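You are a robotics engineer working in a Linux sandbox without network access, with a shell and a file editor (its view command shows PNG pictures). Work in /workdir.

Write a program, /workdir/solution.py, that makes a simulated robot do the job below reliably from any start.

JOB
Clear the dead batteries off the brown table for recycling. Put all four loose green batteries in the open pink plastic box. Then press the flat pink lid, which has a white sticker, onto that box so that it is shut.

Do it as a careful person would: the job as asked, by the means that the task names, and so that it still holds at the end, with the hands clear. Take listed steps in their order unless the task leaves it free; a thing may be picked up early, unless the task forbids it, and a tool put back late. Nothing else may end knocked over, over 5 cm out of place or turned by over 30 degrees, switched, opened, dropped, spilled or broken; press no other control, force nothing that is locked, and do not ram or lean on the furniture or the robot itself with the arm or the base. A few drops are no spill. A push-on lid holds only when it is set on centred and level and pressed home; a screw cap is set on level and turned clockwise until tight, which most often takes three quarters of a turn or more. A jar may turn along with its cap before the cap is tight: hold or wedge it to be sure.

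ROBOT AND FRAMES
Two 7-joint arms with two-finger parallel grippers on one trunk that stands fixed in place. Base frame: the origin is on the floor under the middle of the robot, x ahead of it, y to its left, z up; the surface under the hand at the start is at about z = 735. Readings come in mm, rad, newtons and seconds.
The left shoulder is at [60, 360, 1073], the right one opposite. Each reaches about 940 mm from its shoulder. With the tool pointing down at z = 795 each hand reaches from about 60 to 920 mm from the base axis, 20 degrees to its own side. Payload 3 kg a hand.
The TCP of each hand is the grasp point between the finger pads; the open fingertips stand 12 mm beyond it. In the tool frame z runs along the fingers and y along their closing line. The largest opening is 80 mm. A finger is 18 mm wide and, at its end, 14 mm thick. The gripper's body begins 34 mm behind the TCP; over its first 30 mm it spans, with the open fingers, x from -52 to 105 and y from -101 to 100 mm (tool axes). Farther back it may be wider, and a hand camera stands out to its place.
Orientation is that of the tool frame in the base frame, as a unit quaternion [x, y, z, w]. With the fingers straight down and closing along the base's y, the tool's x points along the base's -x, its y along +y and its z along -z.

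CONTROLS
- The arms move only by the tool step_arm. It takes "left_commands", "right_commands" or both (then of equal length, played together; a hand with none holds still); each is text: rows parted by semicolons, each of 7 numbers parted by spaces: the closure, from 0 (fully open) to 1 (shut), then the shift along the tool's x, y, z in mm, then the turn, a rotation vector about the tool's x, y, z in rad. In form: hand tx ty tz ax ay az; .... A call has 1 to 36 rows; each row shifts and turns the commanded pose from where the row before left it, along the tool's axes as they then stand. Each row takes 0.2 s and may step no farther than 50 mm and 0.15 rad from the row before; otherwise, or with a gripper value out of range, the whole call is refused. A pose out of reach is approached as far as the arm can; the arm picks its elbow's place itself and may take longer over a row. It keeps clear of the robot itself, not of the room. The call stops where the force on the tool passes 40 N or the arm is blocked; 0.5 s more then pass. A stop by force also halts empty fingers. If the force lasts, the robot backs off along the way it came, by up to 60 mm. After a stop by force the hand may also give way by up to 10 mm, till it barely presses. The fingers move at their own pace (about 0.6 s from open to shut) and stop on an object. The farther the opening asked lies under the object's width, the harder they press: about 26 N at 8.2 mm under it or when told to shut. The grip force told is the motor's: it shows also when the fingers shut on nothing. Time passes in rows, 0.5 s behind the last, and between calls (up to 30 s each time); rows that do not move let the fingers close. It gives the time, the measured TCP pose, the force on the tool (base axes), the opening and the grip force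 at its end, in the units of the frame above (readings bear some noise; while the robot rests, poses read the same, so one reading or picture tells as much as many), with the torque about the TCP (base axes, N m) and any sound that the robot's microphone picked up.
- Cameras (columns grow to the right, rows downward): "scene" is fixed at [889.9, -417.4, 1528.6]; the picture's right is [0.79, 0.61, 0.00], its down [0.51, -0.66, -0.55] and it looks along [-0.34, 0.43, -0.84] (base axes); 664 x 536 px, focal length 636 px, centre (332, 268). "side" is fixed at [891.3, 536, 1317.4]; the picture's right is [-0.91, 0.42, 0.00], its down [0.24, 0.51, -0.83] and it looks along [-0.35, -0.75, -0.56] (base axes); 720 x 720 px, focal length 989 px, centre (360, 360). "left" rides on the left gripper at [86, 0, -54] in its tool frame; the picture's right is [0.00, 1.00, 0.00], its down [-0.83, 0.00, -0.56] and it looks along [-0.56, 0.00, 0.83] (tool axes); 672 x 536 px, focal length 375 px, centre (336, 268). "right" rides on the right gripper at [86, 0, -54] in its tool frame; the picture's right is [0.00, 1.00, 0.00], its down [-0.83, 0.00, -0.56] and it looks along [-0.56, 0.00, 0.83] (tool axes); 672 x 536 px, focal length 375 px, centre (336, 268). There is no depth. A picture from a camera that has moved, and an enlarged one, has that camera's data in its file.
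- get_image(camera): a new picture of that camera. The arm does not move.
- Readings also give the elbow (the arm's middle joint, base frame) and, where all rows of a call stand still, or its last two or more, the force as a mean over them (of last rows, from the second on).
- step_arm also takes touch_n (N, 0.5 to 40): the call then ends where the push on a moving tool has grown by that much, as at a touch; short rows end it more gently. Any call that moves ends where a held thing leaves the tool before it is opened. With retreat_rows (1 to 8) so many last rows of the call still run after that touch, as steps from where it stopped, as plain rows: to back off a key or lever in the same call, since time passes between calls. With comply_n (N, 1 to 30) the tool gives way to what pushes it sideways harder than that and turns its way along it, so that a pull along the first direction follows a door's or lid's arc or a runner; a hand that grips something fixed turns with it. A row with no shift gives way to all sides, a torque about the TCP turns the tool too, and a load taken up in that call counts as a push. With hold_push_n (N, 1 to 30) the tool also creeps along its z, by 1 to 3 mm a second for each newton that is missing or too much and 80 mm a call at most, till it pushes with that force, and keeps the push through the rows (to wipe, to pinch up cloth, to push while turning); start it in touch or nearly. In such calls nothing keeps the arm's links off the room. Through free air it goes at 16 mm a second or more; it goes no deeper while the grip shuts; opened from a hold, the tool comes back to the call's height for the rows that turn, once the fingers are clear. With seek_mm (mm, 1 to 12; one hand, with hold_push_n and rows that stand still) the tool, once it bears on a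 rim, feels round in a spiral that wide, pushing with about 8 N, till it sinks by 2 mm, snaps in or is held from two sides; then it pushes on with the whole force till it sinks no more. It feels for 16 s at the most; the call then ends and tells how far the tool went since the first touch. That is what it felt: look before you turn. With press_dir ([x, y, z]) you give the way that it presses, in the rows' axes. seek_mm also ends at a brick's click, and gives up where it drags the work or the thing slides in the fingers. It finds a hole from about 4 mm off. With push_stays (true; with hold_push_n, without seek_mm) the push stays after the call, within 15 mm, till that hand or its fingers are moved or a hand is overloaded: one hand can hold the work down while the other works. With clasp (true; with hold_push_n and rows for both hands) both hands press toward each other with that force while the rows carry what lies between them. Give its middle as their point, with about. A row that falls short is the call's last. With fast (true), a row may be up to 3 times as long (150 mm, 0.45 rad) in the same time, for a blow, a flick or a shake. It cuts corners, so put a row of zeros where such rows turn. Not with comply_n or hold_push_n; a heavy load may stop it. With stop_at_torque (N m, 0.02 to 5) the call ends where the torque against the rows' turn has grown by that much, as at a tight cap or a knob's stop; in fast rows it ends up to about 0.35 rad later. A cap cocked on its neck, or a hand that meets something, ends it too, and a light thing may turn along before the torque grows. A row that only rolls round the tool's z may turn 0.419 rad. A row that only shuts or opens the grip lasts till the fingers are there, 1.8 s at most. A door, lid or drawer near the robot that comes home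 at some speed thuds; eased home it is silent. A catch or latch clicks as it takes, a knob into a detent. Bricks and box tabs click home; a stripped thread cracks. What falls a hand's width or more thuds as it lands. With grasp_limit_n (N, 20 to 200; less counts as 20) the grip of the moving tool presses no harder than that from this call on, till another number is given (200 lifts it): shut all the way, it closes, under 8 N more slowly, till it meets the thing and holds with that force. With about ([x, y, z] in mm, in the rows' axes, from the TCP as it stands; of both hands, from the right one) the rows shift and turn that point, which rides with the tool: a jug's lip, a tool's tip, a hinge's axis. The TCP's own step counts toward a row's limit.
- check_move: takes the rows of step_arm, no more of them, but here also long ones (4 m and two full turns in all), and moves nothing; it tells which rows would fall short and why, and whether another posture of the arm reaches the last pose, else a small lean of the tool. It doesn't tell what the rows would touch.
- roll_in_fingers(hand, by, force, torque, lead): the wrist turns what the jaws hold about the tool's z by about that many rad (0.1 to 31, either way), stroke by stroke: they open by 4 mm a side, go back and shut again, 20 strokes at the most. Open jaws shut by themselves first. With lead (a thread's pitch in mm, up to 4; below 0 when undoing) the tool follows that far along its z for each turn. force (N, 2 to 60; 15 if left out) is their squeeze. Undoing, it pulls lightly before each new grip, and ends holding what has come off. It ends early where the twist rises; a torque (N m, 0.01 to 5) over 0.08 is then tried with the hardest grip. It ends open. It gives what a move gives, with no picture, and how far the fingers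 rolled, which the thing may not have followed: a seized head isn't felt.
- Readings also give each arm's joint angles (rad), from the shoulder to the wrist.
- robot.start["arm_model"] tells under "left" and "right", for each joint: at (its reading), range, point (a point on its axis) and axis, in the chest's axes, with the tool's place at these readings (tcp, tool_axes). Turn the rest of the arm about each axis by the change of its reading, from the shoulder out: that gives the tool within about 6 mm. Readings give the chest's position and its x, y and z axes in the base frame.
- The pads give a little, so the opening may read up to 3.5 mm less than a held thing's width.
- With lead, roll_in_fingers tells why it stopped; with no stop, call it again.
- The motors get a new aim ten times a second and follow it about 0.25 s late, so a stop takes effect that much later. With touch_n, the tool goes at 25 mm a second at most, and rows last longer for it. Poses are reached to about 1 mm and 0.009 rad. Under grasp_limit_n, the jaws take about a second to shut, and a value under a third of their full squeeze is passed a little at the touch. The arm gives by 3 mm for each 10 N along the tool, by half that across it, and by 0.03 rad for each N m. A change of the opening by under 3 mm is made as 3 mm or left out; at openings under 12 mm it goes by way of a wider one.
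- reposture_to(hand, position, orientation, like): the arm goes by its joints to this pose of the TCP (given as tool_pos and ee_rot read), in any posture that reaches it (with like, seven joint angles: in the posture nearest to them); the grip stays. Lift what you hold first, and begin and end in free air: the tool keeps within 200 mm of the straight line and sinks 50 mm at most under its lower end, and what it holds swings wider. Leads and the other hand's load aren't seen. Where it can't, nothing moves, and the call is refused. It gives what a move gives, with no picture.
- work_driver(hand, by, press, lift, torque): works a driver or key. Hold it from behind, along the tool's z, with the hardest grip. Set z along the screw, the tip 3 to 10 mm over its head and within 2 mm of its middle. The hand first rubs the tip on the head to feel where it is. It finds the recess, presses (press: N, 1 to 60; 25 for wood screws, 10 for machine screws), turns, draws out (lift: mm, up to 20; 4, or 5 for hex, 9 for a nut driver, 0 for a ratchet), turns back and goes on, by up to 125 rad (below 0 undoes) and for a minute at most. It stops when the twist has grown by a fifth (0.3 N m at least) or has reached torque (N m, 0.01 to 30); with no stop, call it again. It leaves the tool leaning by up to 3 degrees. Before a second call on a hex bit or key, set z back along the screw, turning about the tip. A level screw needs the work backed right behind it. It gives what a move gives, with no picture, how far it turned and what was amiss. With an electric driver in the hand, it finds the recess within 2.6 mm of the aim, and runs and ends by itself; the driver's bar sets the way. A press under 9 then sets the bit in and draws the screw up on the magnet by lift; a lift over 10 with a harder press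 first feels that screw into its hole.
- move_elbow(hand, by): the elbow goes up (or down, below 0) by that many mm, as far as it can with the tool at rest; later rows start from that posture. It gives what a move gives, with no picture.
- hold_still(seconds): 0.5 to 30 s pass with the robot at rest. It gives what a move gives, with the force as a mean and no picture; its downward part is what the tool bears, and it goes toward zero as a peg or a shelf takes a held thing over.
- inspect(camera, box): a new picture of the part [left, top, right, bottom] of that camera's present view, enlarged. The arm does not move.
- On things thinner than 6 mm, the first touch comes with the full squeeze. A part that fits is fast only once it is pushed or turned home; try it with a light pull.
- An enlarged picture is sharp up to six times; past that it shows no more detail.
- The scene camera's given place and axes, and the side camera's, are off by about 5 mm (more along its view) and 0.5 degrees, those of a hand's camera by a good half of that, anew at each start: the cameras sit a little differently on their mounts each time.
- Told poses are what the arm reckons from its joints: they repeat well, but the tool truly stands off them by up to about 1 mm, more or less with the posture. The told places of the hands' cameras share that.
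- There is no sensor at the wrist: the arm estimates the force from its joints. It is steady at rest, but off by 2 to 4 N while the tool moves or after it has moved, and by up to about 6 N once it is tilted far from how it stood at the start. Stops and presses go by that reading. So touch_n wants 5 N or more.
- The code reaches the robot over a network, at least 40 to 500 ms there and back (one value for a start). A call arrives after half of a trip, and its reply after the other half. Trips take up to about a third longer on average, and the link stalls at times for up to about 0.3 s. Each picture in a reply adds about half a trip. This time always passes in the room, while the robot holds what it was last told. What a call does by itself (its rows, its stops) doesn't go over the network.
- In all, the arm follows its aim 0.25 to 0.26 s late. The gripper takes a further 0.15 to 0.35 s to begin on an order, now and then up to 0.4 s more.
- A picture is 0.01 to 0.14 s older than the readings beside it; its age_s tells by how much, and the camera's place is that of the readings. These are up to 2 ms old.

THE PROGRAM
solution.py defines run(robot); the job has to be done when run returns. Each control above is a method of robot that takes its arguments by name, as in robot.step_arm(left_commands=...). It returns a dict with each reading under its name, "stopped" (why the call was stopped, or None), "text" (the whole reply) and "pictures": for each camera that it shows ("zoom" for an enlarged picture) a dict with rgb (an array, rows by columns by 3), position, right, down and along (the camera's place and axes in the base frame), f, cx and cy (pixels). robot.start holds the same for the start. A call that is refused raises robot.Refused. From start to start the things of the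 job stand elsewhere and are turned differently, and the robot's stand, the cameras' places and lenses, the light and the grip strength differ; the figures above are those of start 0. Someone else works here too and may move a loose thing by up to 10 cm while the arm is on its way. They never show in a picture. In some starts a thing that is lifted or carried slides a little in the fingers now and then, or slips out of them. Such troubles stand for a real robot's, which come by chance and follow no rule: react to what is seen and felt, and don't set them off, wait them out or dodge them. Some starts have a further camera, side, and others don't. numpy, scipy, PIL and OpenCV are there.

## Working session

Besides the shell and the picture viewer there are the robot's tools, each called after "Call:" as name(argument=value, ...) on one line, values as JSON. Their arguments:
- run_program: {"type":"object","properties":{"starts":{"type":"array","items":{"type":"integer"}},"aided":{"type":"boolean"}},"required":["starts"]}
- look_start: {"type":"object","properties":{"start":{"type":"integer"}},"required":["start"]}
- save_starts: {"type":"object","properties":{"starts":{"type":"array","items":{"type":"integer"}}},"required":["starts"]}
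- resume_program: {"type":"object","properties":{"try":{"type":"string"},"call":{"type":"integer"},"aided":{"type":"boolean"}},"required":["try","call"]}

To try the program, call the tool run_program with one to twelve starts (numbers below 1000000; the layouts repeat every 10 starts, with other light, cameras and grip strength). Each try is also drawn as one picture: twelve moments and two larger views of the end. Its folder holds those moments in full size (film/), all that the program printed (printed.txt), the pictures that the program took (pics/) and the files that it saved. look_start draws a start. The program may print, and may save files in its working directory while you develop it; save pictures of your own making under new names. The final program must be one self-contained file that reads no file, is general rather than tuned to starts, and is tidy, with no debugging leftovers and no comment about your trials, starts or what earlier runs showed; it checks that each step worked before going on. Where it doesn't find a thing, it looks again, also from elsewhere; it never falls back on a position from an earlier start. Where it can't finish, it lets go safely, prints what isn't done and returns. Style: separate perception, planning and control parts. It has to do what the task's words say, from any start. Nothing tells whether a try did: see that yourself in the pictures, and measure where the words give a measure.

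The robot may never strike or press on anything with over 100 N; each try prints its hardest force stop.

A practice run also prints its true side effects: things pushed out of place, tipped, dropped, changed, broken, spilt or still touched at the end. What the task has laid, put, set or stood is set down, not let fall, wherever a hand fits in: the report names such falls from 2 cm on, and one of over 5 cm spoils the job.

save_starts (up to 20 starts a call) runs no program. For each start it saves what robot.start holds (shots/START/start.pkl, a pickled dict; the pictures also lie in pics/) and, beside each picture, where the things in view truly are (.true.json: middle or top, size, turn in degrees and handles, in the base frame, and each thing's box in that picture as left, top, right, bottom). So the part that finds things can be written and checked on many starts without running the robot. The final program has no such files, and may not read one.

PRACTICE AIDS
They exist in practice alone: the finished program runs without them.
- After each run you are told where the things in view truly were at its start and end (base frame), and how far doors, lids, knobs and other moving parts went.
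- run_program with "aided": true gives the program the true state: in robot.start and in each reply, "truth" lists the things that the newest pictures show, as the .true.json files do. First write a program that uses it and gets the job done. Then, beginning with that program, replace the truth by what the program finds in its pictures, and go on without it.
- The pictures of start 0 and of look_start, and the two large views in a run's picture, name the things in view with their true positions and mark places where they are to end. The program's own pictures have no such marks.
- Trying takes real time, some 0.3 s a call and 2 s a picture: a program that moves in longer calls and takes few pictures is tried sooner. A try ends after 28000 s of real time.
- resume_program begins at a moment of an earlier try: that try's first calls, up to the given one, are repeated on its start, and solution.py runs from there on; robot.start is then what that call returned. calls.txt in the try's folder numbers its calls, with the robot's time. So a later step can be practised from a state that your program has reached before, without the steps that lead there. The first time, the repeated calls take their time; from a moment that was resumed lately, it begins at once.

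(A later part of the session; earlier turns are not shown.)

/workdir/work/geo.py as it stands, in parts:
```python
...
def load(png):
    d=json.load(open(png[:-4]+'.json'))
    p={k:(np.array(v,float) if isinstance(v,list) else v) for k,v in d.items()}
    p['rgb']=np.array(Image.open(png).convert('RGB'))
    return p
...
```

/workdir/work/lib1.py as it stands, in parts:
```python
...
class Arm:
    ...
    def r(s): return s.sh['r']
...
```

Call:
run_program(starts=[2,4,6,7,9,13], aided=true)

```text
start 2: the program ran to its end; ended at 98 s after 60 calls; force stops 0; side effects: none; picture: runs/008_start2/film.png
truly, at the start (base frame, mm): battery middle [546.0, -159.0, 742.0], turned -70.0 degrees; plastic box middle [580.0, -23.0, 751.0], turned -94.0 degrees; battery middle [541.0, 126.0, 742.0], turned -20.0 degrees; battery middle [683.0, -148.0, 742.0], turned -45.0 degrees; battery middle [495.0, 30.0, 742.0], turned -90.0 degrees; box lid middle [678.0, 150.0, 737.0], turned -90.0 degrees; cross screwdriver middle [700.0, 310.0, 750.0], turned -20.0 degrees; box lid middle [926.0, 76.0, 763.0], turned -88.0 degrees; eraser middle [928.0, 110.0, 745.0], turned -84.0 degrees
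truly, at the end (base frame, mm): battery middle [546.0, -159.0, 742.0], turned -70.0 degrees; plastic box middle [580.0, -23.0, 751.0], turned -94.0 degrees; battery middle [541.0, 126.0, 742.0], turned -20.0 degrees; battery middle [683.0, -148.0, 742.0], turned -45.0 degrees; battery middle [495.0, 30.0, 742.0], turned -90.0 degrees; cross screwdriver middle [700.0, 310.0, 750.0], turned -20.0 degrees

start 4: the program ran to its end; ended at 70 s after 59 calls; force stops 0; side effects: none; picture: runs/008_start4/film.png
truly, at the start (base frame, mm): battery middle [596.0, -159.0, 742.0], turned -70.0 degrees; plastic box middle [608.0, -73.0, 751.0], turned -23.0 degrees; battery middle [591.0, 126.0, 742.0], turned -20.0 degrees; battery middle [733.0, -148.0, 742.0], turned -45.0 degrees; battery middle [545.0, 30.0, 742.0], turned -90.0 degrees; cross screwdriver middle [750.0, 310.0, 750.0], turned -20.0 degrees; box lid middle [728.0, 150.0, 737.0], turned -90.0 degrees
truly, at the end (base frame, mm): battery middle [596.0, -159.0, 742.0], turned -70.0 degrees; plastic box middle [608.0, -73.0, 751.0], turned -23.0 degrees; battery middle [591.0, 126.0, 742.0], turned -20.0 degrees; battery middle [733.0, -148.0, 742.0], turned -45.0 degrees; battery middle [545.0, 30.0, 742.0], turned -90.0 degrees; cross screwdriver middle [750.0, 310.0, 750.0], turned -20.0 degrees

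start 6: the program ran to its end; ended at 74 s after 61 calls; force stops 0; side effects: none; picture: runs/008_start6/film.png
truly, at the start (base frame, mm): battery middle [596.0, -159.0, 742.0], turned -70.0 degrees; plastic box middle [618.0, -88.0, 751.0], turned 0.0 degrees; battery middle [591.0, 126.0, 742.0], turned -20.0 degrees; battery middle [733.0, -148.0, 742.0], turned -45.0 degrees; battery middle [545.0, 30.0, 742.0], turned -90.0 degrees; box lid middle [728.0, 150.0, 737.0], turned -90.0 degrees; cross screwdriver middle [750.0, 310.0, 750.0], turned -20.0 degrees
truly, at the end (base frame, mm): battery middle [596.0, -159.0, 742.0], turned -70.0 degrees; plastic box middle [618.0, -88.0, 751.0], turned 0.0 degrees; battery middle [591.0, 126.0, 742.0], turned -20.0 degrees; battery middle [733.0, -148.0, 742.0], turned -45.0 degrees; battery middle [545.0, 30.0, 742.0], turned -90.0 degrees; cross screwdriver middle [750.0, 310.0, 750.0], turned -20.0 degrees

start 7: the program ran to its end; ended at 73 s after 60 calls; force stops 0; side effects: none; picture: runs/008_start7/film.png
truly, at the start (base frame, mm): battery middle [546.0, -109.0, 742.0], turned -70.0 degrees; plastic box middle [632.0, 22.0, 751.0], turned -144.0 degrees; battery middle [541.0, 176.0, 742.0], turned -20.0 degrees; battery middle [683.0, -98.0, 742.0], turned -45.0 degrees; battery middle [495.0, 80.0, 742.0], turned -90.0 degrees; cross screwdriver middle [700.0, 360.0, 750.0], turned -20.0 degrees; box lid middle [678.0, 200.0, 737.0], turned -90.0 degrees
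truly, at the end (base frame, mm): battery middle [546.0, -109.0, 742.0], turned -70.0 degrees; plastic box middle [686.0, 44.0, 751.0], turned -144.0 degrees; battery middle [541.0, 176.0, 742.0], turned -20.0 degrees; battery middle [683.0, -98.0, 742.0], turned -45.0 degrees; battery middle [495.0, 80.0, 742.0], turned -90.0 degrees; cross screwdriver middle [700.0, 360.0, 750.0], turned -20.0 degrees; box lid middle [678.0, 200.0, 737.0], turned -90.0 degrees

start 9: the program ran to its end; ended at 89 s after 60 calls; force stops 0; side effects: none; picture: runs/008_start9/film.png
truly, at the start (base frame, mm): battery middle [596.0, -159.0, 742.0], turned -70.0 degrees; plastic box middle [724.0, 17.0, 751.0], turned -126.0 degrees; battery middle [591.0, 126.0, 742.0], turned -20.0 degrees; battery middle [733.0, -148.0, 742.0], turned -45.0 degrees; battery middle [545.0, 30.0, 742.0], turned -90.0 degrees; box lid middle [728.0, 150.0, 737.0], turned -90.0 degrees; cross screwdriver middle [750.0, 310.0, 750.0], turned -20.0 degrees
truly, at the end (base frame, mm): battery middle [596.0, -159.0, 742.0], turned -70.0 degrees; plastic box middle [724.0, 17.0, 751.0], turned -126.0 degrees; battery middle [591.0, 126.0, 742.0], turned -20.0 degrees; battery middle [733.0, -148.0, 742.0], turned -45.0 degrees; battery middle [545.0, 30.0, 742.0], turned -90.0 degrees; cross screwdriver middle [750.0, 310.0, 750.0], turned -20.0 degrees

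start 13: the program ran to its end; ended at 66 s after 47 calls; force stops 0; side effects: none; picture: runs/008_start13/film.png
truly, at the start (base frame, mm): battery middle [596.0, -209.0, 742.0], turned -70.0 degrees; plastic box middle [828.0, 118.0, 751.0], turned 87.0 degrees; battery middle [591.0, 76.0, 742.0], turned -20.0 degrees; battery middle [733.0, -198.0, 742.0], turned -45.0 degrees; battery middle [545.0, -20.0, 742.0], turned -90.0 degrees; cross screwdriver middle [750.0, 260.0, 750.0], turned -20.0 degrees; box lid middle [728.0, 100.0, 737.0], turned -90.0 degrees; box lid middle [986.0, -156.0, 768.0], turned -91.0 degrees
truly, at the end (base frame, mm): battery middle [596.0, -209.0, 742.0], turned -70.0 degrees; plastic box middle [828.0, 118.0, 751.0], turned 87.0 degrees; battery middle [591.0, 76.0, 742.0], turned -20.0 degrees; battery middle [733.0, -198.0, 742.0], turned -45.0 degrees; battery middle [545.0, -20.0, 742.0], turned -90.0 degrees; cross screwdriver middle [750.0, 260.0, 750.0], turned -20.0 degrees
```

```bash
cd /workdir; python3 - <<'EOF'
import pickle, glob, numpy as np, cv2
from PIL import Image
from scipy.spatial.transform import Rotation as Rot
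rows=[]
for f in sorted(glob.glob('runs/008_*/data.pkl')):
    D=pickle.load(open(f,'rb'))
    print(f, [ (d['hand'][0], (d['R'].T@(d['pic']['position']-d['pos'])).round(1).tolist()) for d in D[::3]])
    if 'start7' in f: print([ [t['centre'][:2] for t in d['truth'] if t['name']=='plastic box' and t['centre'][0]<900] for d in D])
    rows+= [d['pic']['rgb'] for d in D if d['tag']=='survey']
W=np.vstack([np.hstack(rows[i:i+4]) for i in range(0,12,4)])
Image.fromarray(W).resize((2000,int(W.shape[0]*2000/W.shape[1]))).save('work/m1.png')
EOF
```

```text
runs/008_start13/data.pkl [('l', [87.1, 0.0, -54.8]), ('l', [86.9, -0.4, -55.6]), ('l', [86.4, -0.6, -55.5]), ('r', [87.8, -1.1, -53.4]), ('r', [88.0, -0.0, -53.6])]
runs/008_start2/data.pkl [('l', [85.9, 0.0, -55.1]), ('l', [85.9, 0.4, -55.1]), ('l', [86.3, 0.8, -55.0]), ('r', [85.5, 1.1, -53.8]), ('r', [85.1, 0.9, -53.4]), ('r', [86.0, 1.3, -53.5])]
runs/008_start4/data.pkl [('l', [85.7, -0.1, -55.4]), ('l', [86.5, 0.7, -55.7]), ('l', [85.8, 0.1, -55.6]), ('r', [84.6, 0.6, -53.7]), ('r', [85.0, -1.1, -53.6]), ('r', [85.1, 0.9, -53.6])]
runs/008_start6/data.pkl [('l', [86.4, -0.2, -54.6]), ('l', [86.1, -0.2, -54.9]), ('l', [86.3, -0.3, -55.4]), ('r', [87.5, -0.3, -53.6]), ('r', [86.5, 1.4, -53.8]), ('r', [87.0, -0.9, -53.8])]
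runs/008_start7/data.pkl [('l', [86.6, 0.4, -55.2]), ('l', [87.1, -0.2, -55.0]), ('l', [86.6, 0.3, -54.9]), ('r', [87.5, 0.5, -54.0]), ('r', [87.7, -0.4, -53.9]), ('r', [87.4, -0.4, -53.9])]
[[[632.0, 22.0]], [[686.0, 44.0]], [[686.0, 44.0]], [[686.0, 44.0]], [[686.0, 44.0]], [[686.0, 44.0]], [[686.0, 44.0]], [[686.0, 44.0]], [[686.0, 44.0]], [[686.0, 44.0]], [[686.0, 44.0]], [[686.0, 44.0]], [[686.0, 44.0]], [[686.0, 44.0]], [[686.0, 44.0]], [[686.0, 44.0]], [[686.0, 44.0]], [[686.0, 44.0]]]
runs/008_start9/data.pkl [('l', [85.8, 0.2, -55.1]), ('l', [86.0, 0.5, -55.4]), ('l', [85.9, 0.6, -55.5]), ('r', [85.0, 0.8, -53.6]), ('r', [85.4, 1.5, -53.4]), ('r', [85.1, 1.0, -53.7])]
```

View /workdir/work/m1.png

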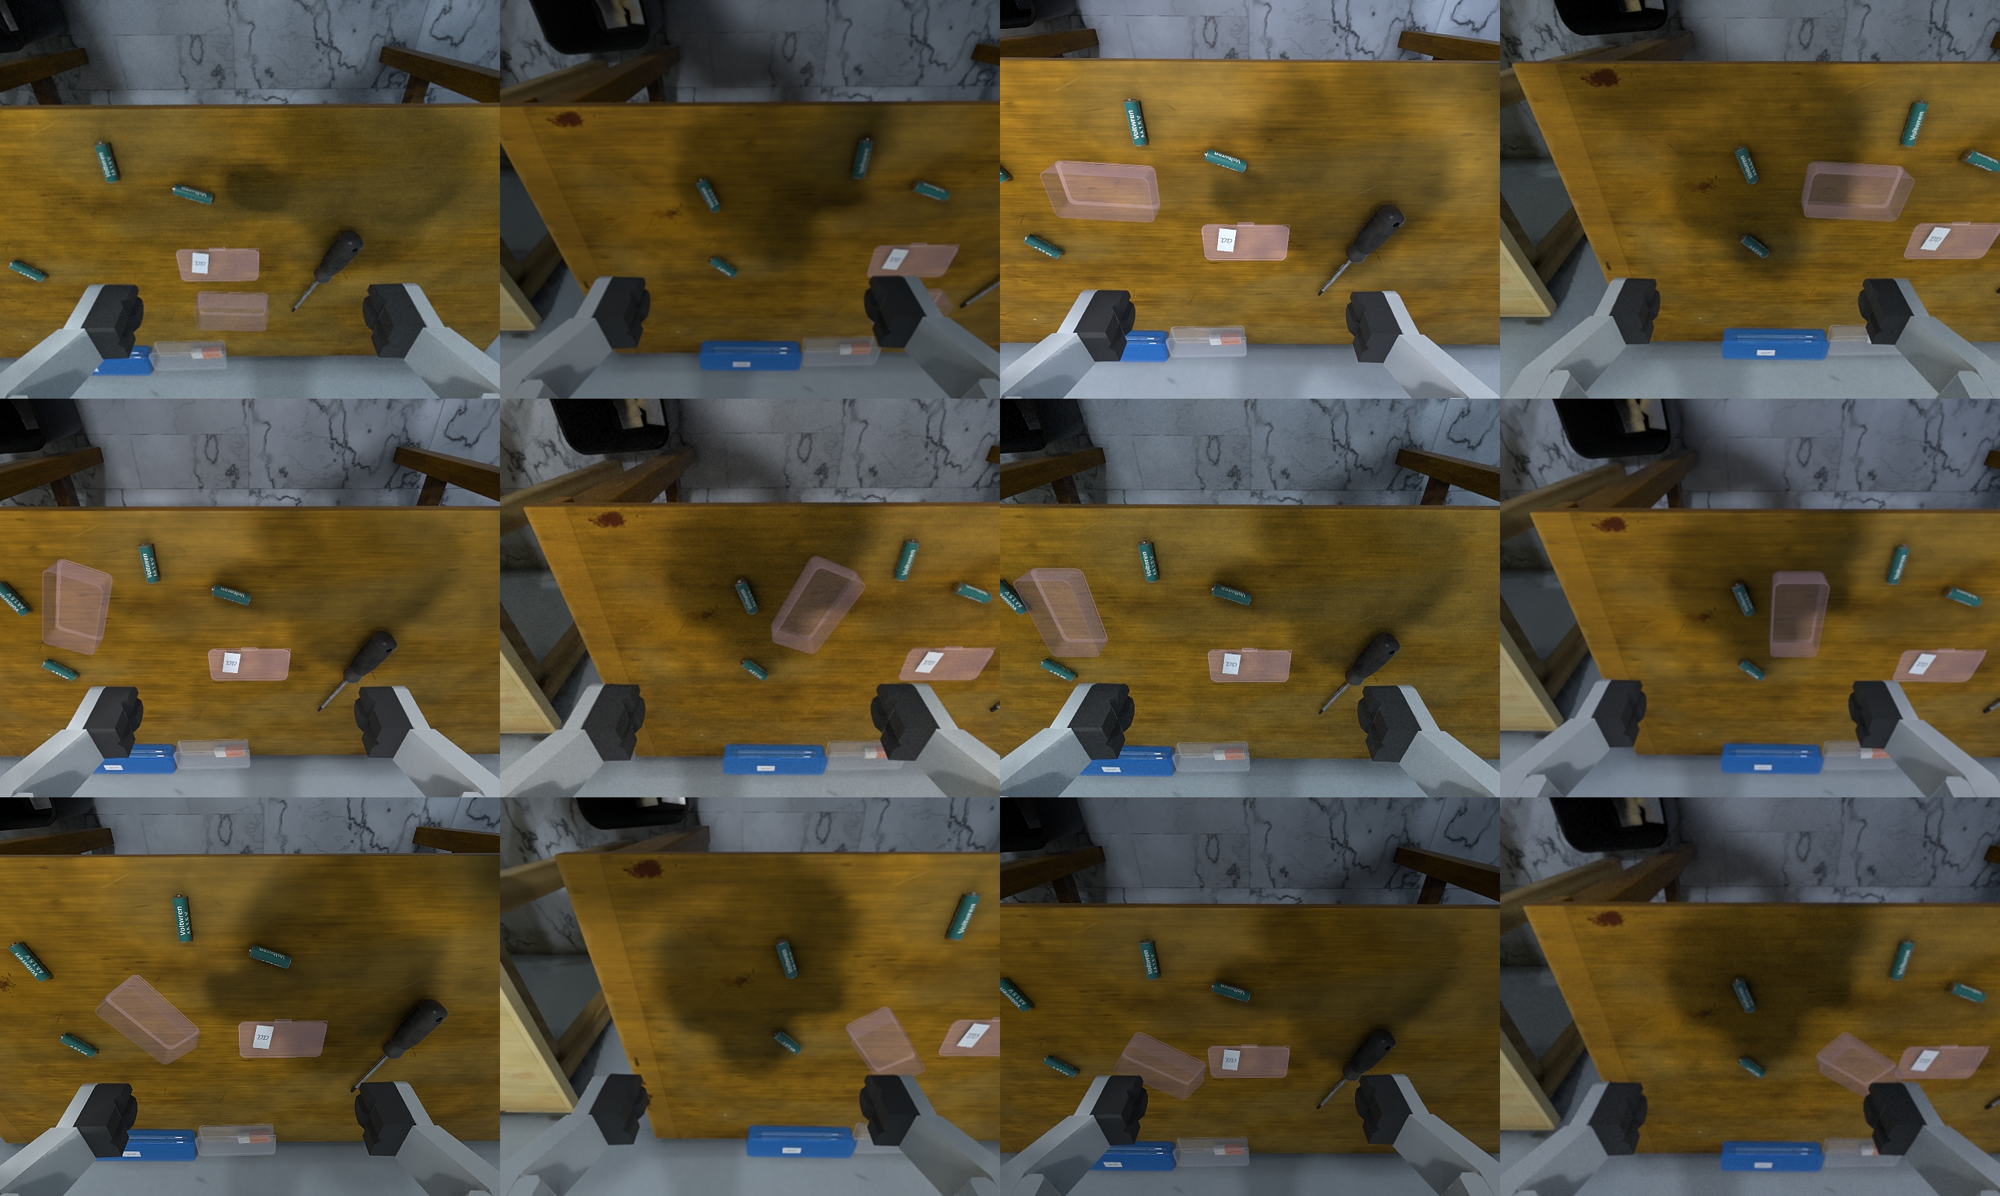

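```bash
cd /workdir; cat > work/data.py <<'EOF'
import pickle, glob
def all_data():
    return {int(f.split('start')[1].split('/')[0]): pickle.load(open(f,'rb')) for f in sorted(glob.glob('/workdir/runs/008_*/data.pkl'))}
EOF
python3 - <<'EOF'
import sys; sys.path.insert(0,'work')
from data import *; from geo import *
DD=all_data()
import pickle
def feats(rgb):
    im=cv2.GaussianBlur(rgb.astype(np.float32),(0,0),1.0)+2
    R,G,B=im[...,0],im[...,1],im[...,2]
    wood=(B<0.45*G)&(G<0.9*R)
    gr=np.median((G/R)[wood]); br=np.median((B/R)[wood])
    return G/R/gr,(B/R-br),gr,br,np.median(R[wood])
tiles=[]
for s,k in ((13,0),(9,9),(9,1),(6,10),(2,1),(7,5)):
    d=DD[s][k]; g,b,gr,br,r=feats(d['pic']['rgb'])
    tiles.append(np.vstack([d['pic']['rgb'],cv2.applyColorMap(np.clip((g-0.7)*255/0.9,0,255).astype(np.uint8),cv2.COLORMAP_TURBO)[...,::-1],cv2.applyColorMap(np.clip((b+0.1)*255/1.1,0,255).astype(np.uint8),cv2.COLORMAP_TURBO)[...,::-1]]))
W=np.hstack(tiles); Image.fromarray(W).resize((2000,int(W.shape[0]*2000/W.shape[1]))).save('work/m1.png')
for s in range(20):
    d=pickle.load(open(f'shots/{s}/start.pkl','rb'))
    print(s,[(c,np.round(feats(p['rgb'])[2:],2).tolist()) for c,p in d['pictures'].items() if c in('left','right')])
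EOF
```

```text
0 [('right', [0.6600000262260437, 0.18000000715255737, 118.26000213623047]), ('left', [0.7599999904632568, 0.27000001072883606, 94.91000366210938])]
1 [('right', [0.7300000190734863, 0.2199999988079071, 99.44999694824219]), ('left', [0.7599999904632568, 0.2800000011920929, 135.82000732421875])]
2 [('right', [0.7599999904632568, 0.23999999463558197, 101.62000274658203]), ('left', [0.7599999904632568, 0.28999999165534973, 120.86000061035156])]
3 [('right', [0.7099999785423279, 0.20000000298023224, 104.98999786376953]), ('left', [0.7400000095367432, 0.25, 85.66999816894531])]
4 [('right', [0.7300000190734863, 0.2199999988079071, 97.41000366210938]), ('left', [0.7599999904632568, 0.27000001072883606, 102.04000091552734])]
5 [('right', [0.7699999809265137, 0.23999999463558197, 90.72000122070312]), ('left', [0.7699999809265137, 0.28999999165534973, 103.80000305175781])]
6 [('right', [0.75, 0.23999999463558197, 88.04000091552734]), ('left', [0.7900000214576721, 0.2800000011920929, 93.66000366210938])]
7 [('right', [0.75, 0.23000000417232513, 89.86000061035156]), ('left', [0.7799999713897705, 0.28999999165534973, 100.91000366210938])]
8 [('right', [0.7400000095367432, 0.23000000417232513, 106.44000244140625]), ('left', [0.7799999713897705, 0.28999999165534973, 127.2300033569336])]
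9 [('right', [0.75, 0.23000000417232513, 82.37000274658203]), ('left', [0.7699999809265137, 0.25999999046325684, 64.62999725341797])]
10 [('right', [0.7300000190734863, 0.20999999344348907, 87.04000091552734]), ('left', [0.699999988079071, 0.2199999988079071, 89.02999877929688])]
11 [('right', [0.7099999785423279, 0.18000000715255737, 85.04000091552734]), ('left', [0.7900000214576721, 0.25999999046325684, 89.83000183105469])]
12 [('right', [0.7699999809265137, 0.25999999046325684, 106.8499984741211]), ('left', [0.7699999809265137, 0.28999999165534973, 130.80999755859375])]
13 [('right', [0.75, 0.2199999988079071, 83.23999786376953]), ('left', [0.7900000214576721, 0.2800000011920929, 98.05999755859375])]
14 [('right', [0.7099999785423279, 0.2199999988079071, 98.66999816894531]), ('left', [0.7699999809265137, 0.2800000011920929, 95.2699966430664])]
15 [('right', [0.7599999904632568, 0.23999999463558197, 101.87000274658203]), ('left', [0.8100000023841858, 0.30000001192092896, 101.08999633789062])]
16 [('right', [0.7599999904632568, 0.25, 96.30000305175781]), ('left', [0.7599999904632568, 0.2800000011920929, 106.41999816894531])]
17 [('right', [0.75, 0.23999999463558197, 128.0500030517578]), ('left', [0.800000011920929, 0.30000001192092896, 127.9800033569336])]
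18 [('right', [0.8100000023841858, 0.27000001072883606, 87.94000244140625]), ('left', [0.7799999713897705, 0.30000001192092896, 104.5199966430664])]
19 [('right', [0.7699999809265137, 0.23999999463558197, 97.33999633789062]), ('left', [0.8100000023841858, 0.30000001192092896, 91.12999725341797])]
```

View /workdir/work/m1.png

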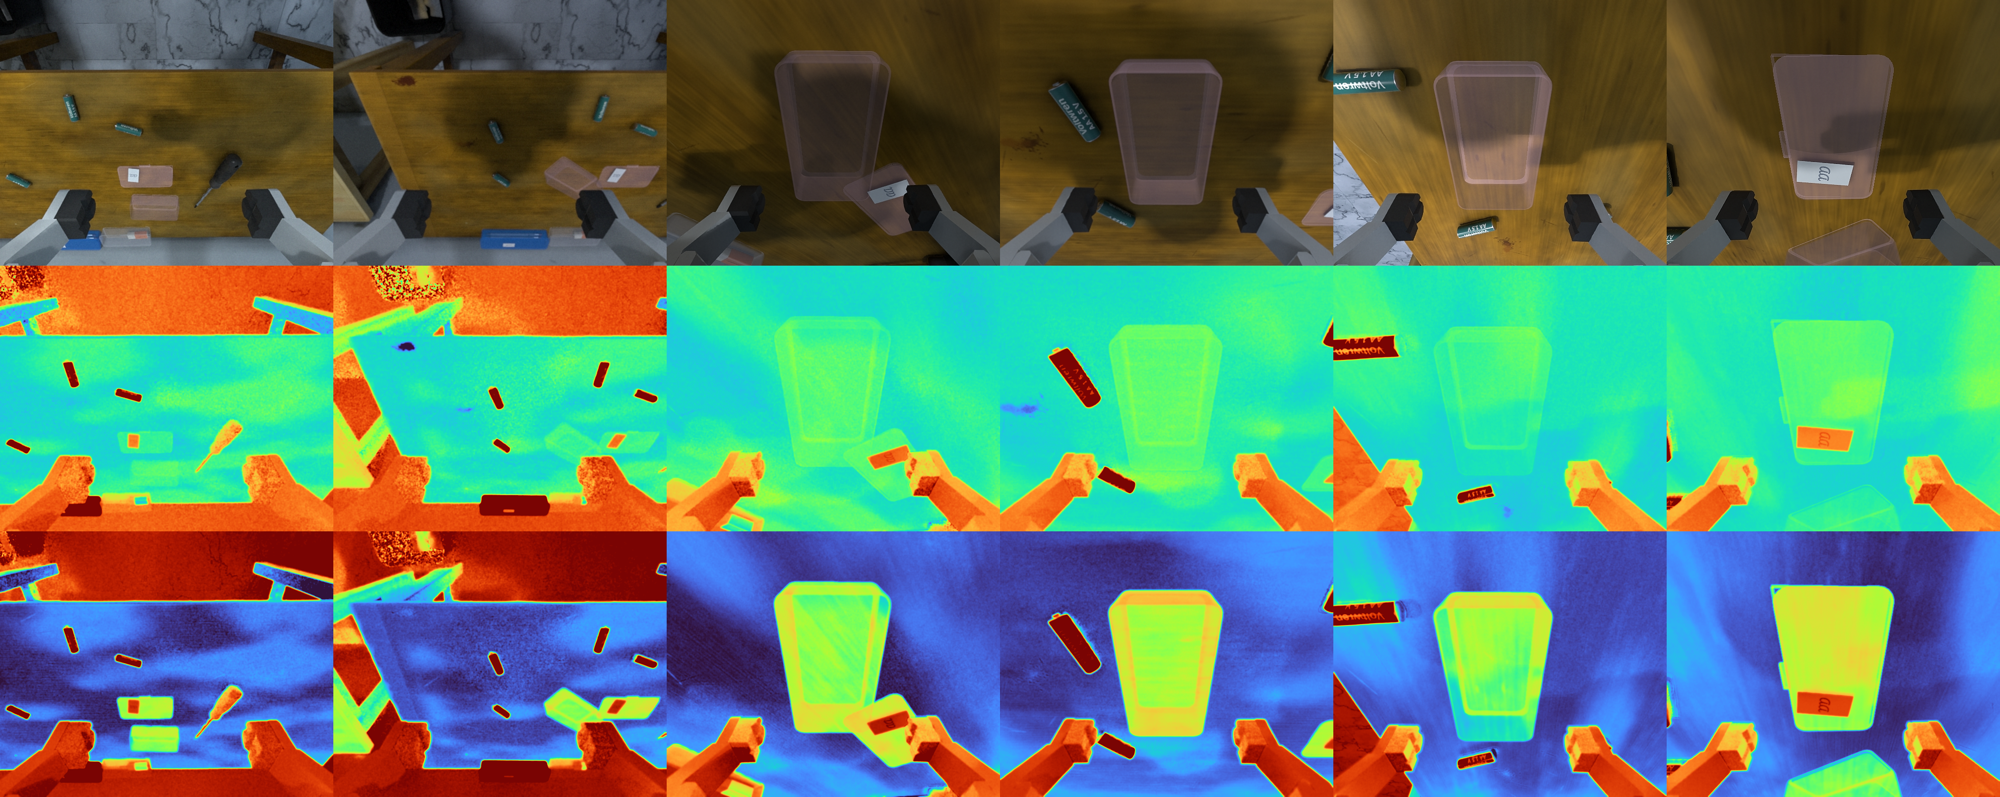

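```bash
cd /workdir; cat > work/ba.py <<'EOF'
import sys; sys.path.insert(0,'/workdir/work')
from data import *; from geo import *
from scipy.optimize import least_squares
from scipy.spatial.transform import Rotation as Rot
from scipy.ndimage import map_coordinates, gaussian_filter1d
DD=all_data()
def feat(rgb):
    im=cv2.GaussianBlur(rgb.astype(np.float32),(0,0),0.7)+2
    return im[...,2]/im[...,0]
def edges(eye,L,W,H,skip):
    P=[];T=[];O=[]
    for n,half,ln in (((1,0),L/2,W),((-1,0),L/2,W),((0,1),W/2,L),((0,-1),W/2,L)):
        n=np.array([*n,0.]); t=np.array([-n[1],n[0],0]); s=np.linspace(-1,1,36 if ln>100 else 18)*(ln/2-10)
        if skip and ln>100: s=s[np.abs(np.linspace(-1,1,36))>0.3]
        front=n@eye>half
        P.append(n*half+s[:,None]*t+[0,0,0 if front else H]); T.append(np.tile(t,(len(s),1))); O.append(np.tile(n+[0,0,-1 if front else 1],(len(s),1)))
    return np.vstack(P),np.vstack(T),np.vstack(O)
MODE=sys.argv[1] if len(sys.argv)>1 else 'cam'
def cam(d,c):
    p=d['pic']; A=np.stack([p['right'],p['down'],p['along']],1)
    pos=p['position']
    if MODE=='tool':
        Rt=A@np.array([[0,1,0],[-0.8266,0,-0.5628],[-0.5628,0,0.8266]])
        pos=d['pos']+Rt@[86,0,-54]
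    return pos+A@c[:3], A@Rot.from_rotvec(np.radians(c[3:6])).as_matrix()
def pr(d,c,X,g):
    pos,A=cam(d,c); q=(X-pos)@A; xy=q[:,:2]/q[:,2:]
    xy=xy*(1+g[0]*(xy**2).sum(1,keepdims=True))*(1+g[1])
    return xy*d['pic']['f']+[336,268]
def world(d,o,P):
    return P@Rot.from_euler('z',o[2],degrees=True).as_matrix().T+[o[0],o[1],735]
groups=[]
for s,D in DD.items():
    for h in('left','right'):
        V=[d for d in D if d['hand']==h and d['tag'] in('box','lid')]
        if len(V)<4: continue
        tr={}
        for d in V:
            d['F']=feat(d['pic']['rgb'])
            for t in d['truth']:
                if t['centre'][0]<900 and t['name']=='plastic box': tr['box']=[*t['centre'][:2],t['yaw']]
                if t['centre'][0]<900 and t['name']=='box lid': tr['lid']=[t['centre'][0]+2,t['centre'][1],t['yaw']]
        tr.setdefault('lid',[0,0,0])
        groups.append((s,h,V,tr))
shape0=np.array([122,66,32,124.5,68.5,3.5,0,0.])
x=np.concatenate([shape0]+[np.r_[np.zeros(6),tr['box'],tr['lid']] for s,h,V,tr in groups]); x0=x.copy()
def model(d,xg,sh):
    o=xg[6:9] if d['tag']=='box' else xg[9:12]
    dims=sh[:3] if d['tag']=='box' else sh[3:6]
    Rz=Rot.from_euler('z',o[2],degrees=True).as_matrix()
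    P,T,O=edges(d.setdefault('eye',Rz.T@(d['pic']['position']-[o[0],o[1],735])),*dims,d['tag']=='lid')
    return o,P,T,O
def measure(x,w):
    for gi,(s,h,V,tr) in enumerate(groups):
        xg=x[8+12*gi:20+12*gi]
        for d in V:
            o,P,T,O=model(d,xg,x[:8]); f=lambda Q:pr(d,xg[:6],world(d,o,Q),x[6:8])
            u=f(P); t=f(P+T)-u; n=np.c_[t[:,1],-t[:,0]]; n/=np.linalg.norm(n,axis=1,keepdims=True)
            n*=np.sign(((f(P+O)-u)*n).sum(1))[:,None]
            ss=np.arange(-w-3,w+3.01,0.5); q=u[:,None]+ss[None,:,None]*n[:,None]
            prof=map_coordinates(d['F'],[q[...,1]-.5,q[...,0]-.5],order=1,mode='nearest')
            gr=-gaussian_filter1d(prof,2,axis=1,order=1)[:,6:-6]*2; k=gr[:,1:-1].argmax(1)+1; i=np.arange(len(k))
            a,b,c=gr[i,k-1],gr[i,k],gr[i,k+1]; off=ss[6:-6][k]+0.5*np.clip(0.5*(a-c)/(a-2*b+c-1e-9),-.5,.5)
            d['obs']=u+off[:,None]*n; d['n']=n; d['ok']=(b>0.03)&(u[:,0]>4)&(u[:,0]<668)&(u[:,1]>4)&(u[:,1]<532)
def res(x,per=False):
    out=[]
    for gi,(s,h,V,tr) in enumerate(groups):
        xg=x[8+12*gi:20+12*gi]; r=[]
        for d in V:
            o,P,T,O=model(d,xg,x[:8])
            r.append((((pr(d,xg[:6],world(d,o,P),x[6:8])-d['obs'])*d['n']).sum(1))[d['ok']])
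        if per: print(s,h,'cam',xg[:6].round(2),'box',(xg[6:9]-tr['box']).round(1),'lid',(xg[9:]-tr['lid']).round(1),'med',[float(np.median(np.abs(q)).round(2)) for q in r])
        out+=r+[xg[:6]/[3,3,3,.1,.1,.1],(xg[6:]-x0[14+12*gi:20+12*gi])*0.1]
    return np.concatenate(out)
from scipy.sparse import lil_matrix
for w in (24,10,4,3):
    measure(x,w)
    m=len(res(x)); sp=lil_matrix((m,len(x))); sp[:,:8]=1; r0=0
    for gi,(s,h,V,tr) in enumerate(groups):
        k=sum(d['ok'].sum() for d in V)+12; sp[r0:r0+k,8+12*gi:20+12*gi]=1; r0+=k
    sc=np.ones(len(x)); sc[6:8]=0.002
    free=np.ones(len(x),bool); free[:8]=w<10
    if len(sys.argv)>2: free[6:8]=False
    def fr(y):
        z=x.copy(); z[free]=y; return res(z)
    x[free]=least_squares(fr,x[free],loss='soft_l1',f_scale=max(w/6,0.5),jac_sparsity=sp[:,np.where(free)[0]],x_scale=sc[free],max_nfev=25).x
print(x[:8].round(4)); r=res(x,True); print(np.median(np.abs(r)))
pickle.dump({(s,h):x[8+12*gi:14+12*gi] for gi,(s,h,V,tr) in enumerate(groups)},open(f'/workdir/work/cams_{MODE}.pkl','wb'))
EOF
(time python3 work/ba.py cam) & (sleep 1; python3 work/ba.py tool > work/ba_tool.txt); wait; cat work/ba_tool.txt
```

```text
[1.223072e+02 6.609300e+01 2.944850e+01 1.268619e+02 7.136400e+01
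 1.725000e-01 2.000000e-04 3.500000e-03]
13 left cam [-1.28 -1.93  6.36 -0.06  0.18  0.06] box [-0.9 -0.8 -0.2] lid [-1.5 -0.6 -0. ] med [0.26, 0.25, 0.17, 0.35, 0.64, 0.2, 0.46]
2 left cam [ 3.42 -6.02  2.41 -0.25 -0.01 -0.01] box [-0.1 -0.6  0. ] lid [-0.5 -0.5 -0.5] med [0.23, 0.06, 0.29, 0.18, 0.47, 0.31, 0.24]
2 right cam [-3.56 -2.32 -5.18 -0.01 -0.05 -0.03] box [1.4 1.  0.6] lid [0.6 1.  0.1] med [0.33, 0.19, 0.29, 0.28, 0.74, 0.25, 0.5]
4 left cam [-0.37 -4.4   2.58 -0.07  0.28  0.08] box [ 0.5 -0.   0.2] lid [0.1 0.2 0. ] med [0.76, 0.07, 0.35, 0.18, 0.77, 0.24, 0.19]
4 right cam [-2.7  -0.29  8.87  0.18 -0.02 -0.  ] box [2.2 0.6 0.2] lid [1.3 0.4 0.1] med [0.25, 0.19, 1.12, 0.58, 0.85, 0.49, 0.57]
6 left cam [ 1.6  -0.84  7.68  0.54 -0.23 -0.05] box [-0.1 -0.4 -0.2] lid [-0.8 -0.  -0.3] med [0.36, 0.22, 0.31, 0.31, 0.78, 0.15, 0.19]
6 right cam [ 1.88 -2.56 -3.11  0.28 -0.34 -0.05] box [-1.2 -0.3 -0.1] lid [-1.8 -0.7 -0. ] med [0.33, 0.2, 0.53, 0.31, 0.8, 0.52, 0.29]
7 left cam [ 0.81 -1.76  4.97  0.23  0.28  0.03] box [0.3 0.6 0.6] lid [-1.1  0.1  0.3] med [0.39, 0.19, 0.31, 0.34, 0.41, 0.33, 0.27]
7 right cam [-0.86  0.09  2.01 -0.28 -0.25 -0.03] box [-0.6 -0.3  0.2] lid [-1.8 -0.7  0. ] med [0.3, 0.32, 0.06, 0.48, 0.84, 0.44, 0.55]
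9 left cam [-0.76 -1.67  0.45 -0.04  0.06  0.03] box [ 0.2 -1.3 -0.2] lid [-0.3 -1.  -0.1] med [0.37, 0.23, 0.3, 0.17, 0.73, 0.28, 0.36]
9 right cam [-1.98 -2.13  4.06 -0.19 -0.07 -0.03] box [ 1.3 -0.4 -0.1] lid [ 0.4 -0.6  0.5] med [0.32, 0.28, 0.33, 0.14, 1.46, 0.52, 0.33]
0.3053112280340926
[ 1.221562e+02  6.601010e+01  2.931670e+01  1.268178e+02  7.134690e+01
 -5.570000e-02 -1.000000e-04  4.000000e-03]
13 left cam [-1.56 -1.46  5.32 -0.06  0.26  0.08] box [-0.3 -0.5 -0.2] lid [-1.  -0.2 -0. ] med [0.22, 0.14, 0.2, 0.18, 0.65, 0.21, 0.4]
2 left cam [ 3.54 -5.42  1.53 -0.18 -0.03 -0.02] box [-0.4 -1.   0. ] lid [-0.7 -0.9 -0.5] med [0.23, 0.12, 0.31, 0.4, 0.41, 0.2, 0.31]
2 right cam [-3.9  -2.56 -4.53  0.01  0.04  0.03] box [ 0.6 -0.   0.5] lid [-0.2 -0.1  0. ] med [0.29, 0.23, 0.34, 0.13, 0.58, 0.24, 0.43]
4 left cam [ 0.52 -3.77  1.46 -0.03  0.01  0.01] box [ 0.  -0.2  0.2] lid [-0.5  0.1 -0. ] med [0.35, 0.19, 0.42, 0.2, 0.51, 0.29, 0.28]
4 right cam [-2.39 -0.42  9.12  0.25 -0.15 -0.03] box [0.8 0.1 0.2] lid [-0.1 -0.1  0.1] med [0.32, 0.16, 0.75, 0.28, 0.71, 0.54, 0.53]
6 left cam [ 1.09 -0.98  6.98  0.36 -0.02 -0.01] box [ 0.1 -0.1 -0.2] lid [-0.3  0.2 -0.3] med [0.26, 0.07, 0.39, 0.4, 0.8, 0.2, 0.25]
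6 right cam [ 1.88 -2.72 -2.74  0.32 -0.34 -0.06] box [ 0.   0.2 -0.1] lid [-0.6 -0.2 -0.1] med [0.28, 0.37, 0.43, 0.18, 0.55, 0.5, 0.42]
7 left cam [ 0.46 -1.86  4.33  0.12  0.41  0.08] box [0.4 0.3 0.7] lid [-0.8  0.   0.4] med [0.24, 0.21, 0.41, 0.55, 0.29, 0.27, 0.25]
7 right cam [-0.65 -0.54  2.29 -0.35 -0.25 -0.03] box [ 0.4 -0.9  0.2] lid [-0.7 -1.2  0. ] med [0.25, 0.3, 0.19, 0.28, 1.11, 0.52, 0.41]
9 left cam [-0.7  -1.35 -0.45 -0.08  0.05  0.04] box [-0.3 -1.5 -0.2] lid [-0.8 -1.6 -0. ] med [0.34, 0.14, 0.35, 0.19, 0.57, 0.32, 0.31]
9 right cam [-1.82 -2.69  4.51 -0.19 -0.05 -0.03] box [-0.2 -1.  -0.1] lid [-1.  -0.9  0.3] med [0.33, 0.23, 0.31, 0.28, 1.02, 0.44, 0.38]
0.30110567902113605
real	0m14.433s
user	0m13.013s
sys	0m0.389s
```

```bash
cd /workdir; python3 - <<'EOF'
s=open('work/ba.py').read()
s=s.replace("def edges(eye,L,W,H,skip):","def edges(eye,L,W,inset,H,skip):")
s=s.replace("P.append(n*half+s[:,None]*t+[0,0,0 if front else H])","P.append(n*(half-(inset if front else 0))+s[:,None]*t+[0,0,0 if front else H])")
s=s.replace("front=n@eye>half","front=(n@eye-half)*H>inset*(eye[2]-H)")
s=s.replace("shape0=np.array([122,66,32,124.5,68.5,3.5,0,0.])","shape0=np.array([122,66,1,126,70,0.5,0,0.])")
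s=s.replace("dims=sh[:3] if d['tag']=='box' else sh[3:6]","dims=[*sh[:3],32] if d['tag']=='box' else [*sh[3:6],3.7]")
s+="\nC=np.array([x[8+12*gi:14+12*gi] for gi in range(len(groups))]); print(C.mean(0).round(2),C.std(0).round(2))\n"
open('work/ba.py','w').write(s)
EOF
python3 work/ba.py tool nof; python3 - <<'EOF'
import sys; sys.path.insert(0,'/workdir/work')
from data import *; from geo import *
DD=all_data()
a=DD[2][3]['pic']['rgb']; b=DD[2][5]['pic']['rgb']; c=DD[2][0]['pic']['rgb']
up=lambda im,k:cv2.resize(np.clip(im*1.3,0,255).astype(np.uint8),None,fx=k,fy=k,interpolation=cv2.INTER_CUBIC)
A=up(a[180:420,90:330],4); B=up(b[90:410,170:490],3); C=up(c[370:536,80:240],6)[:960]; D=up(DD[7][5]['pic']['rgb'][356:516,440:600],6)
Image.fromarray(np.vstack([np.hstack([A,B]),np.hstack([C,D])])).save('/workdir/work/m1.png')
EOF
```

```text
[123.204   66.4975   0.8049 126.0186  69.6122  -0.8943   0.       0.    ]
13 left cam [-1.11 -1.54  2.97 -0.57  0.12  0.07] box [-0.1 -0.5 -0.2] lid [-0.6 -0.4 -0.2] med [0.28, 0.33, 0.62, 0.41, 0.55, 0.22, 0.78]
2 left cam [ 3.56 -5.18 -0.88 -0.6  -0.05 -0.04] box [-0.5 -0.9 -0. ] lid [-0.4 -1.3 -0.6] med [0.29, 0.23, 0.58, 0.26, 0.46, 0.34, 0.46]
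2 right cam [-3.81 -2.51 -7.05 -0.42  0.    0.01] box [ 0.5 -0.2  0.5] lid [ 0.3  0.1 -0. ] med [0.16, 0.34, 0.67, 0.29, 0.25, 0.49, 0.34]
4 left cam [ 0.67 -3.87 -0.88 -0.57 -0.05 -0.03] box [ 0.1 -0.2  0.2] lid [-0.  -0.1 -0. ] med [0.32, 0.32, 0.97, 0.34, 0.47, 0.14, 0.18]
4 right cam [-2.86 -0.23  6.4  -0.14 -0.03 -0.  ] box [ 0.7 -0.1  0.2] lid [ 0.8  0.4 -0. ] med [0.2, 0.42, 0.65, 0.3, 0.43, 0.25, 0.31]
6 left cam [ 1.39 -0.67  4.55 -0.07 -0.14 -0.04] box [ 0.2 -0.1 -0.2] lid [ 0.1 -0.1 -0.3] med [0.36, 0.35, 1.0, 0.51, 0.4, 0.23, 0.23]
6 right cam [ 1.81 -2.39 -5.35 -0.03 -0.31 -0.05] box [-0.1  0.3 -0.1] lid [ 0.1  0.4 -0.2] med [0.18, 0.32, 0.63, 0.35, 0.34, 0.21, 0.21]
7 left cam [-0.22 -1.42  1.8  -0.16  0.68  0.08] box [0.8 0.6 0.7] lid [-0.5 -0.1  0.4] med [0.18, 0.54, 1.59, 0.41, 0.64, 0.29, 0.43]
7 right cam [-0.97 -1.02 -0.08 -0.9  -0.17 -0.04] box [ 0.9 -0.6  0.1] lid [-0.1 -0.8  0. ] med [0.39, 0.5, 0.44, 0.12, 0.89, 0.13, 0.49]
9 left cam [-0.59 -1.28 -2.89 -0.56  0.    0.  ] box [-0.4 -1.5 -0.2] lid [-0.4 -1.8 -0.1] med [0.28, 0.15, 0.68, 0.27, 0.48, 0.2, 0.18]
9 right cam [-2.13 -2.08  1.87 -0.48  0.03  0.02] box [-0.1 -1.1 -0.1] lid [-0.1 -0.5  0.1] med [0.19, 0.53, 0.5, 0.47, 0.44, 0.31, 0.27]
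0.3395815200352485
[-0.39 -2.02  0.04 -0.41  0.01 -0.  ] [2.06 1.38 3.88 0.26 0.24 0.04]
```

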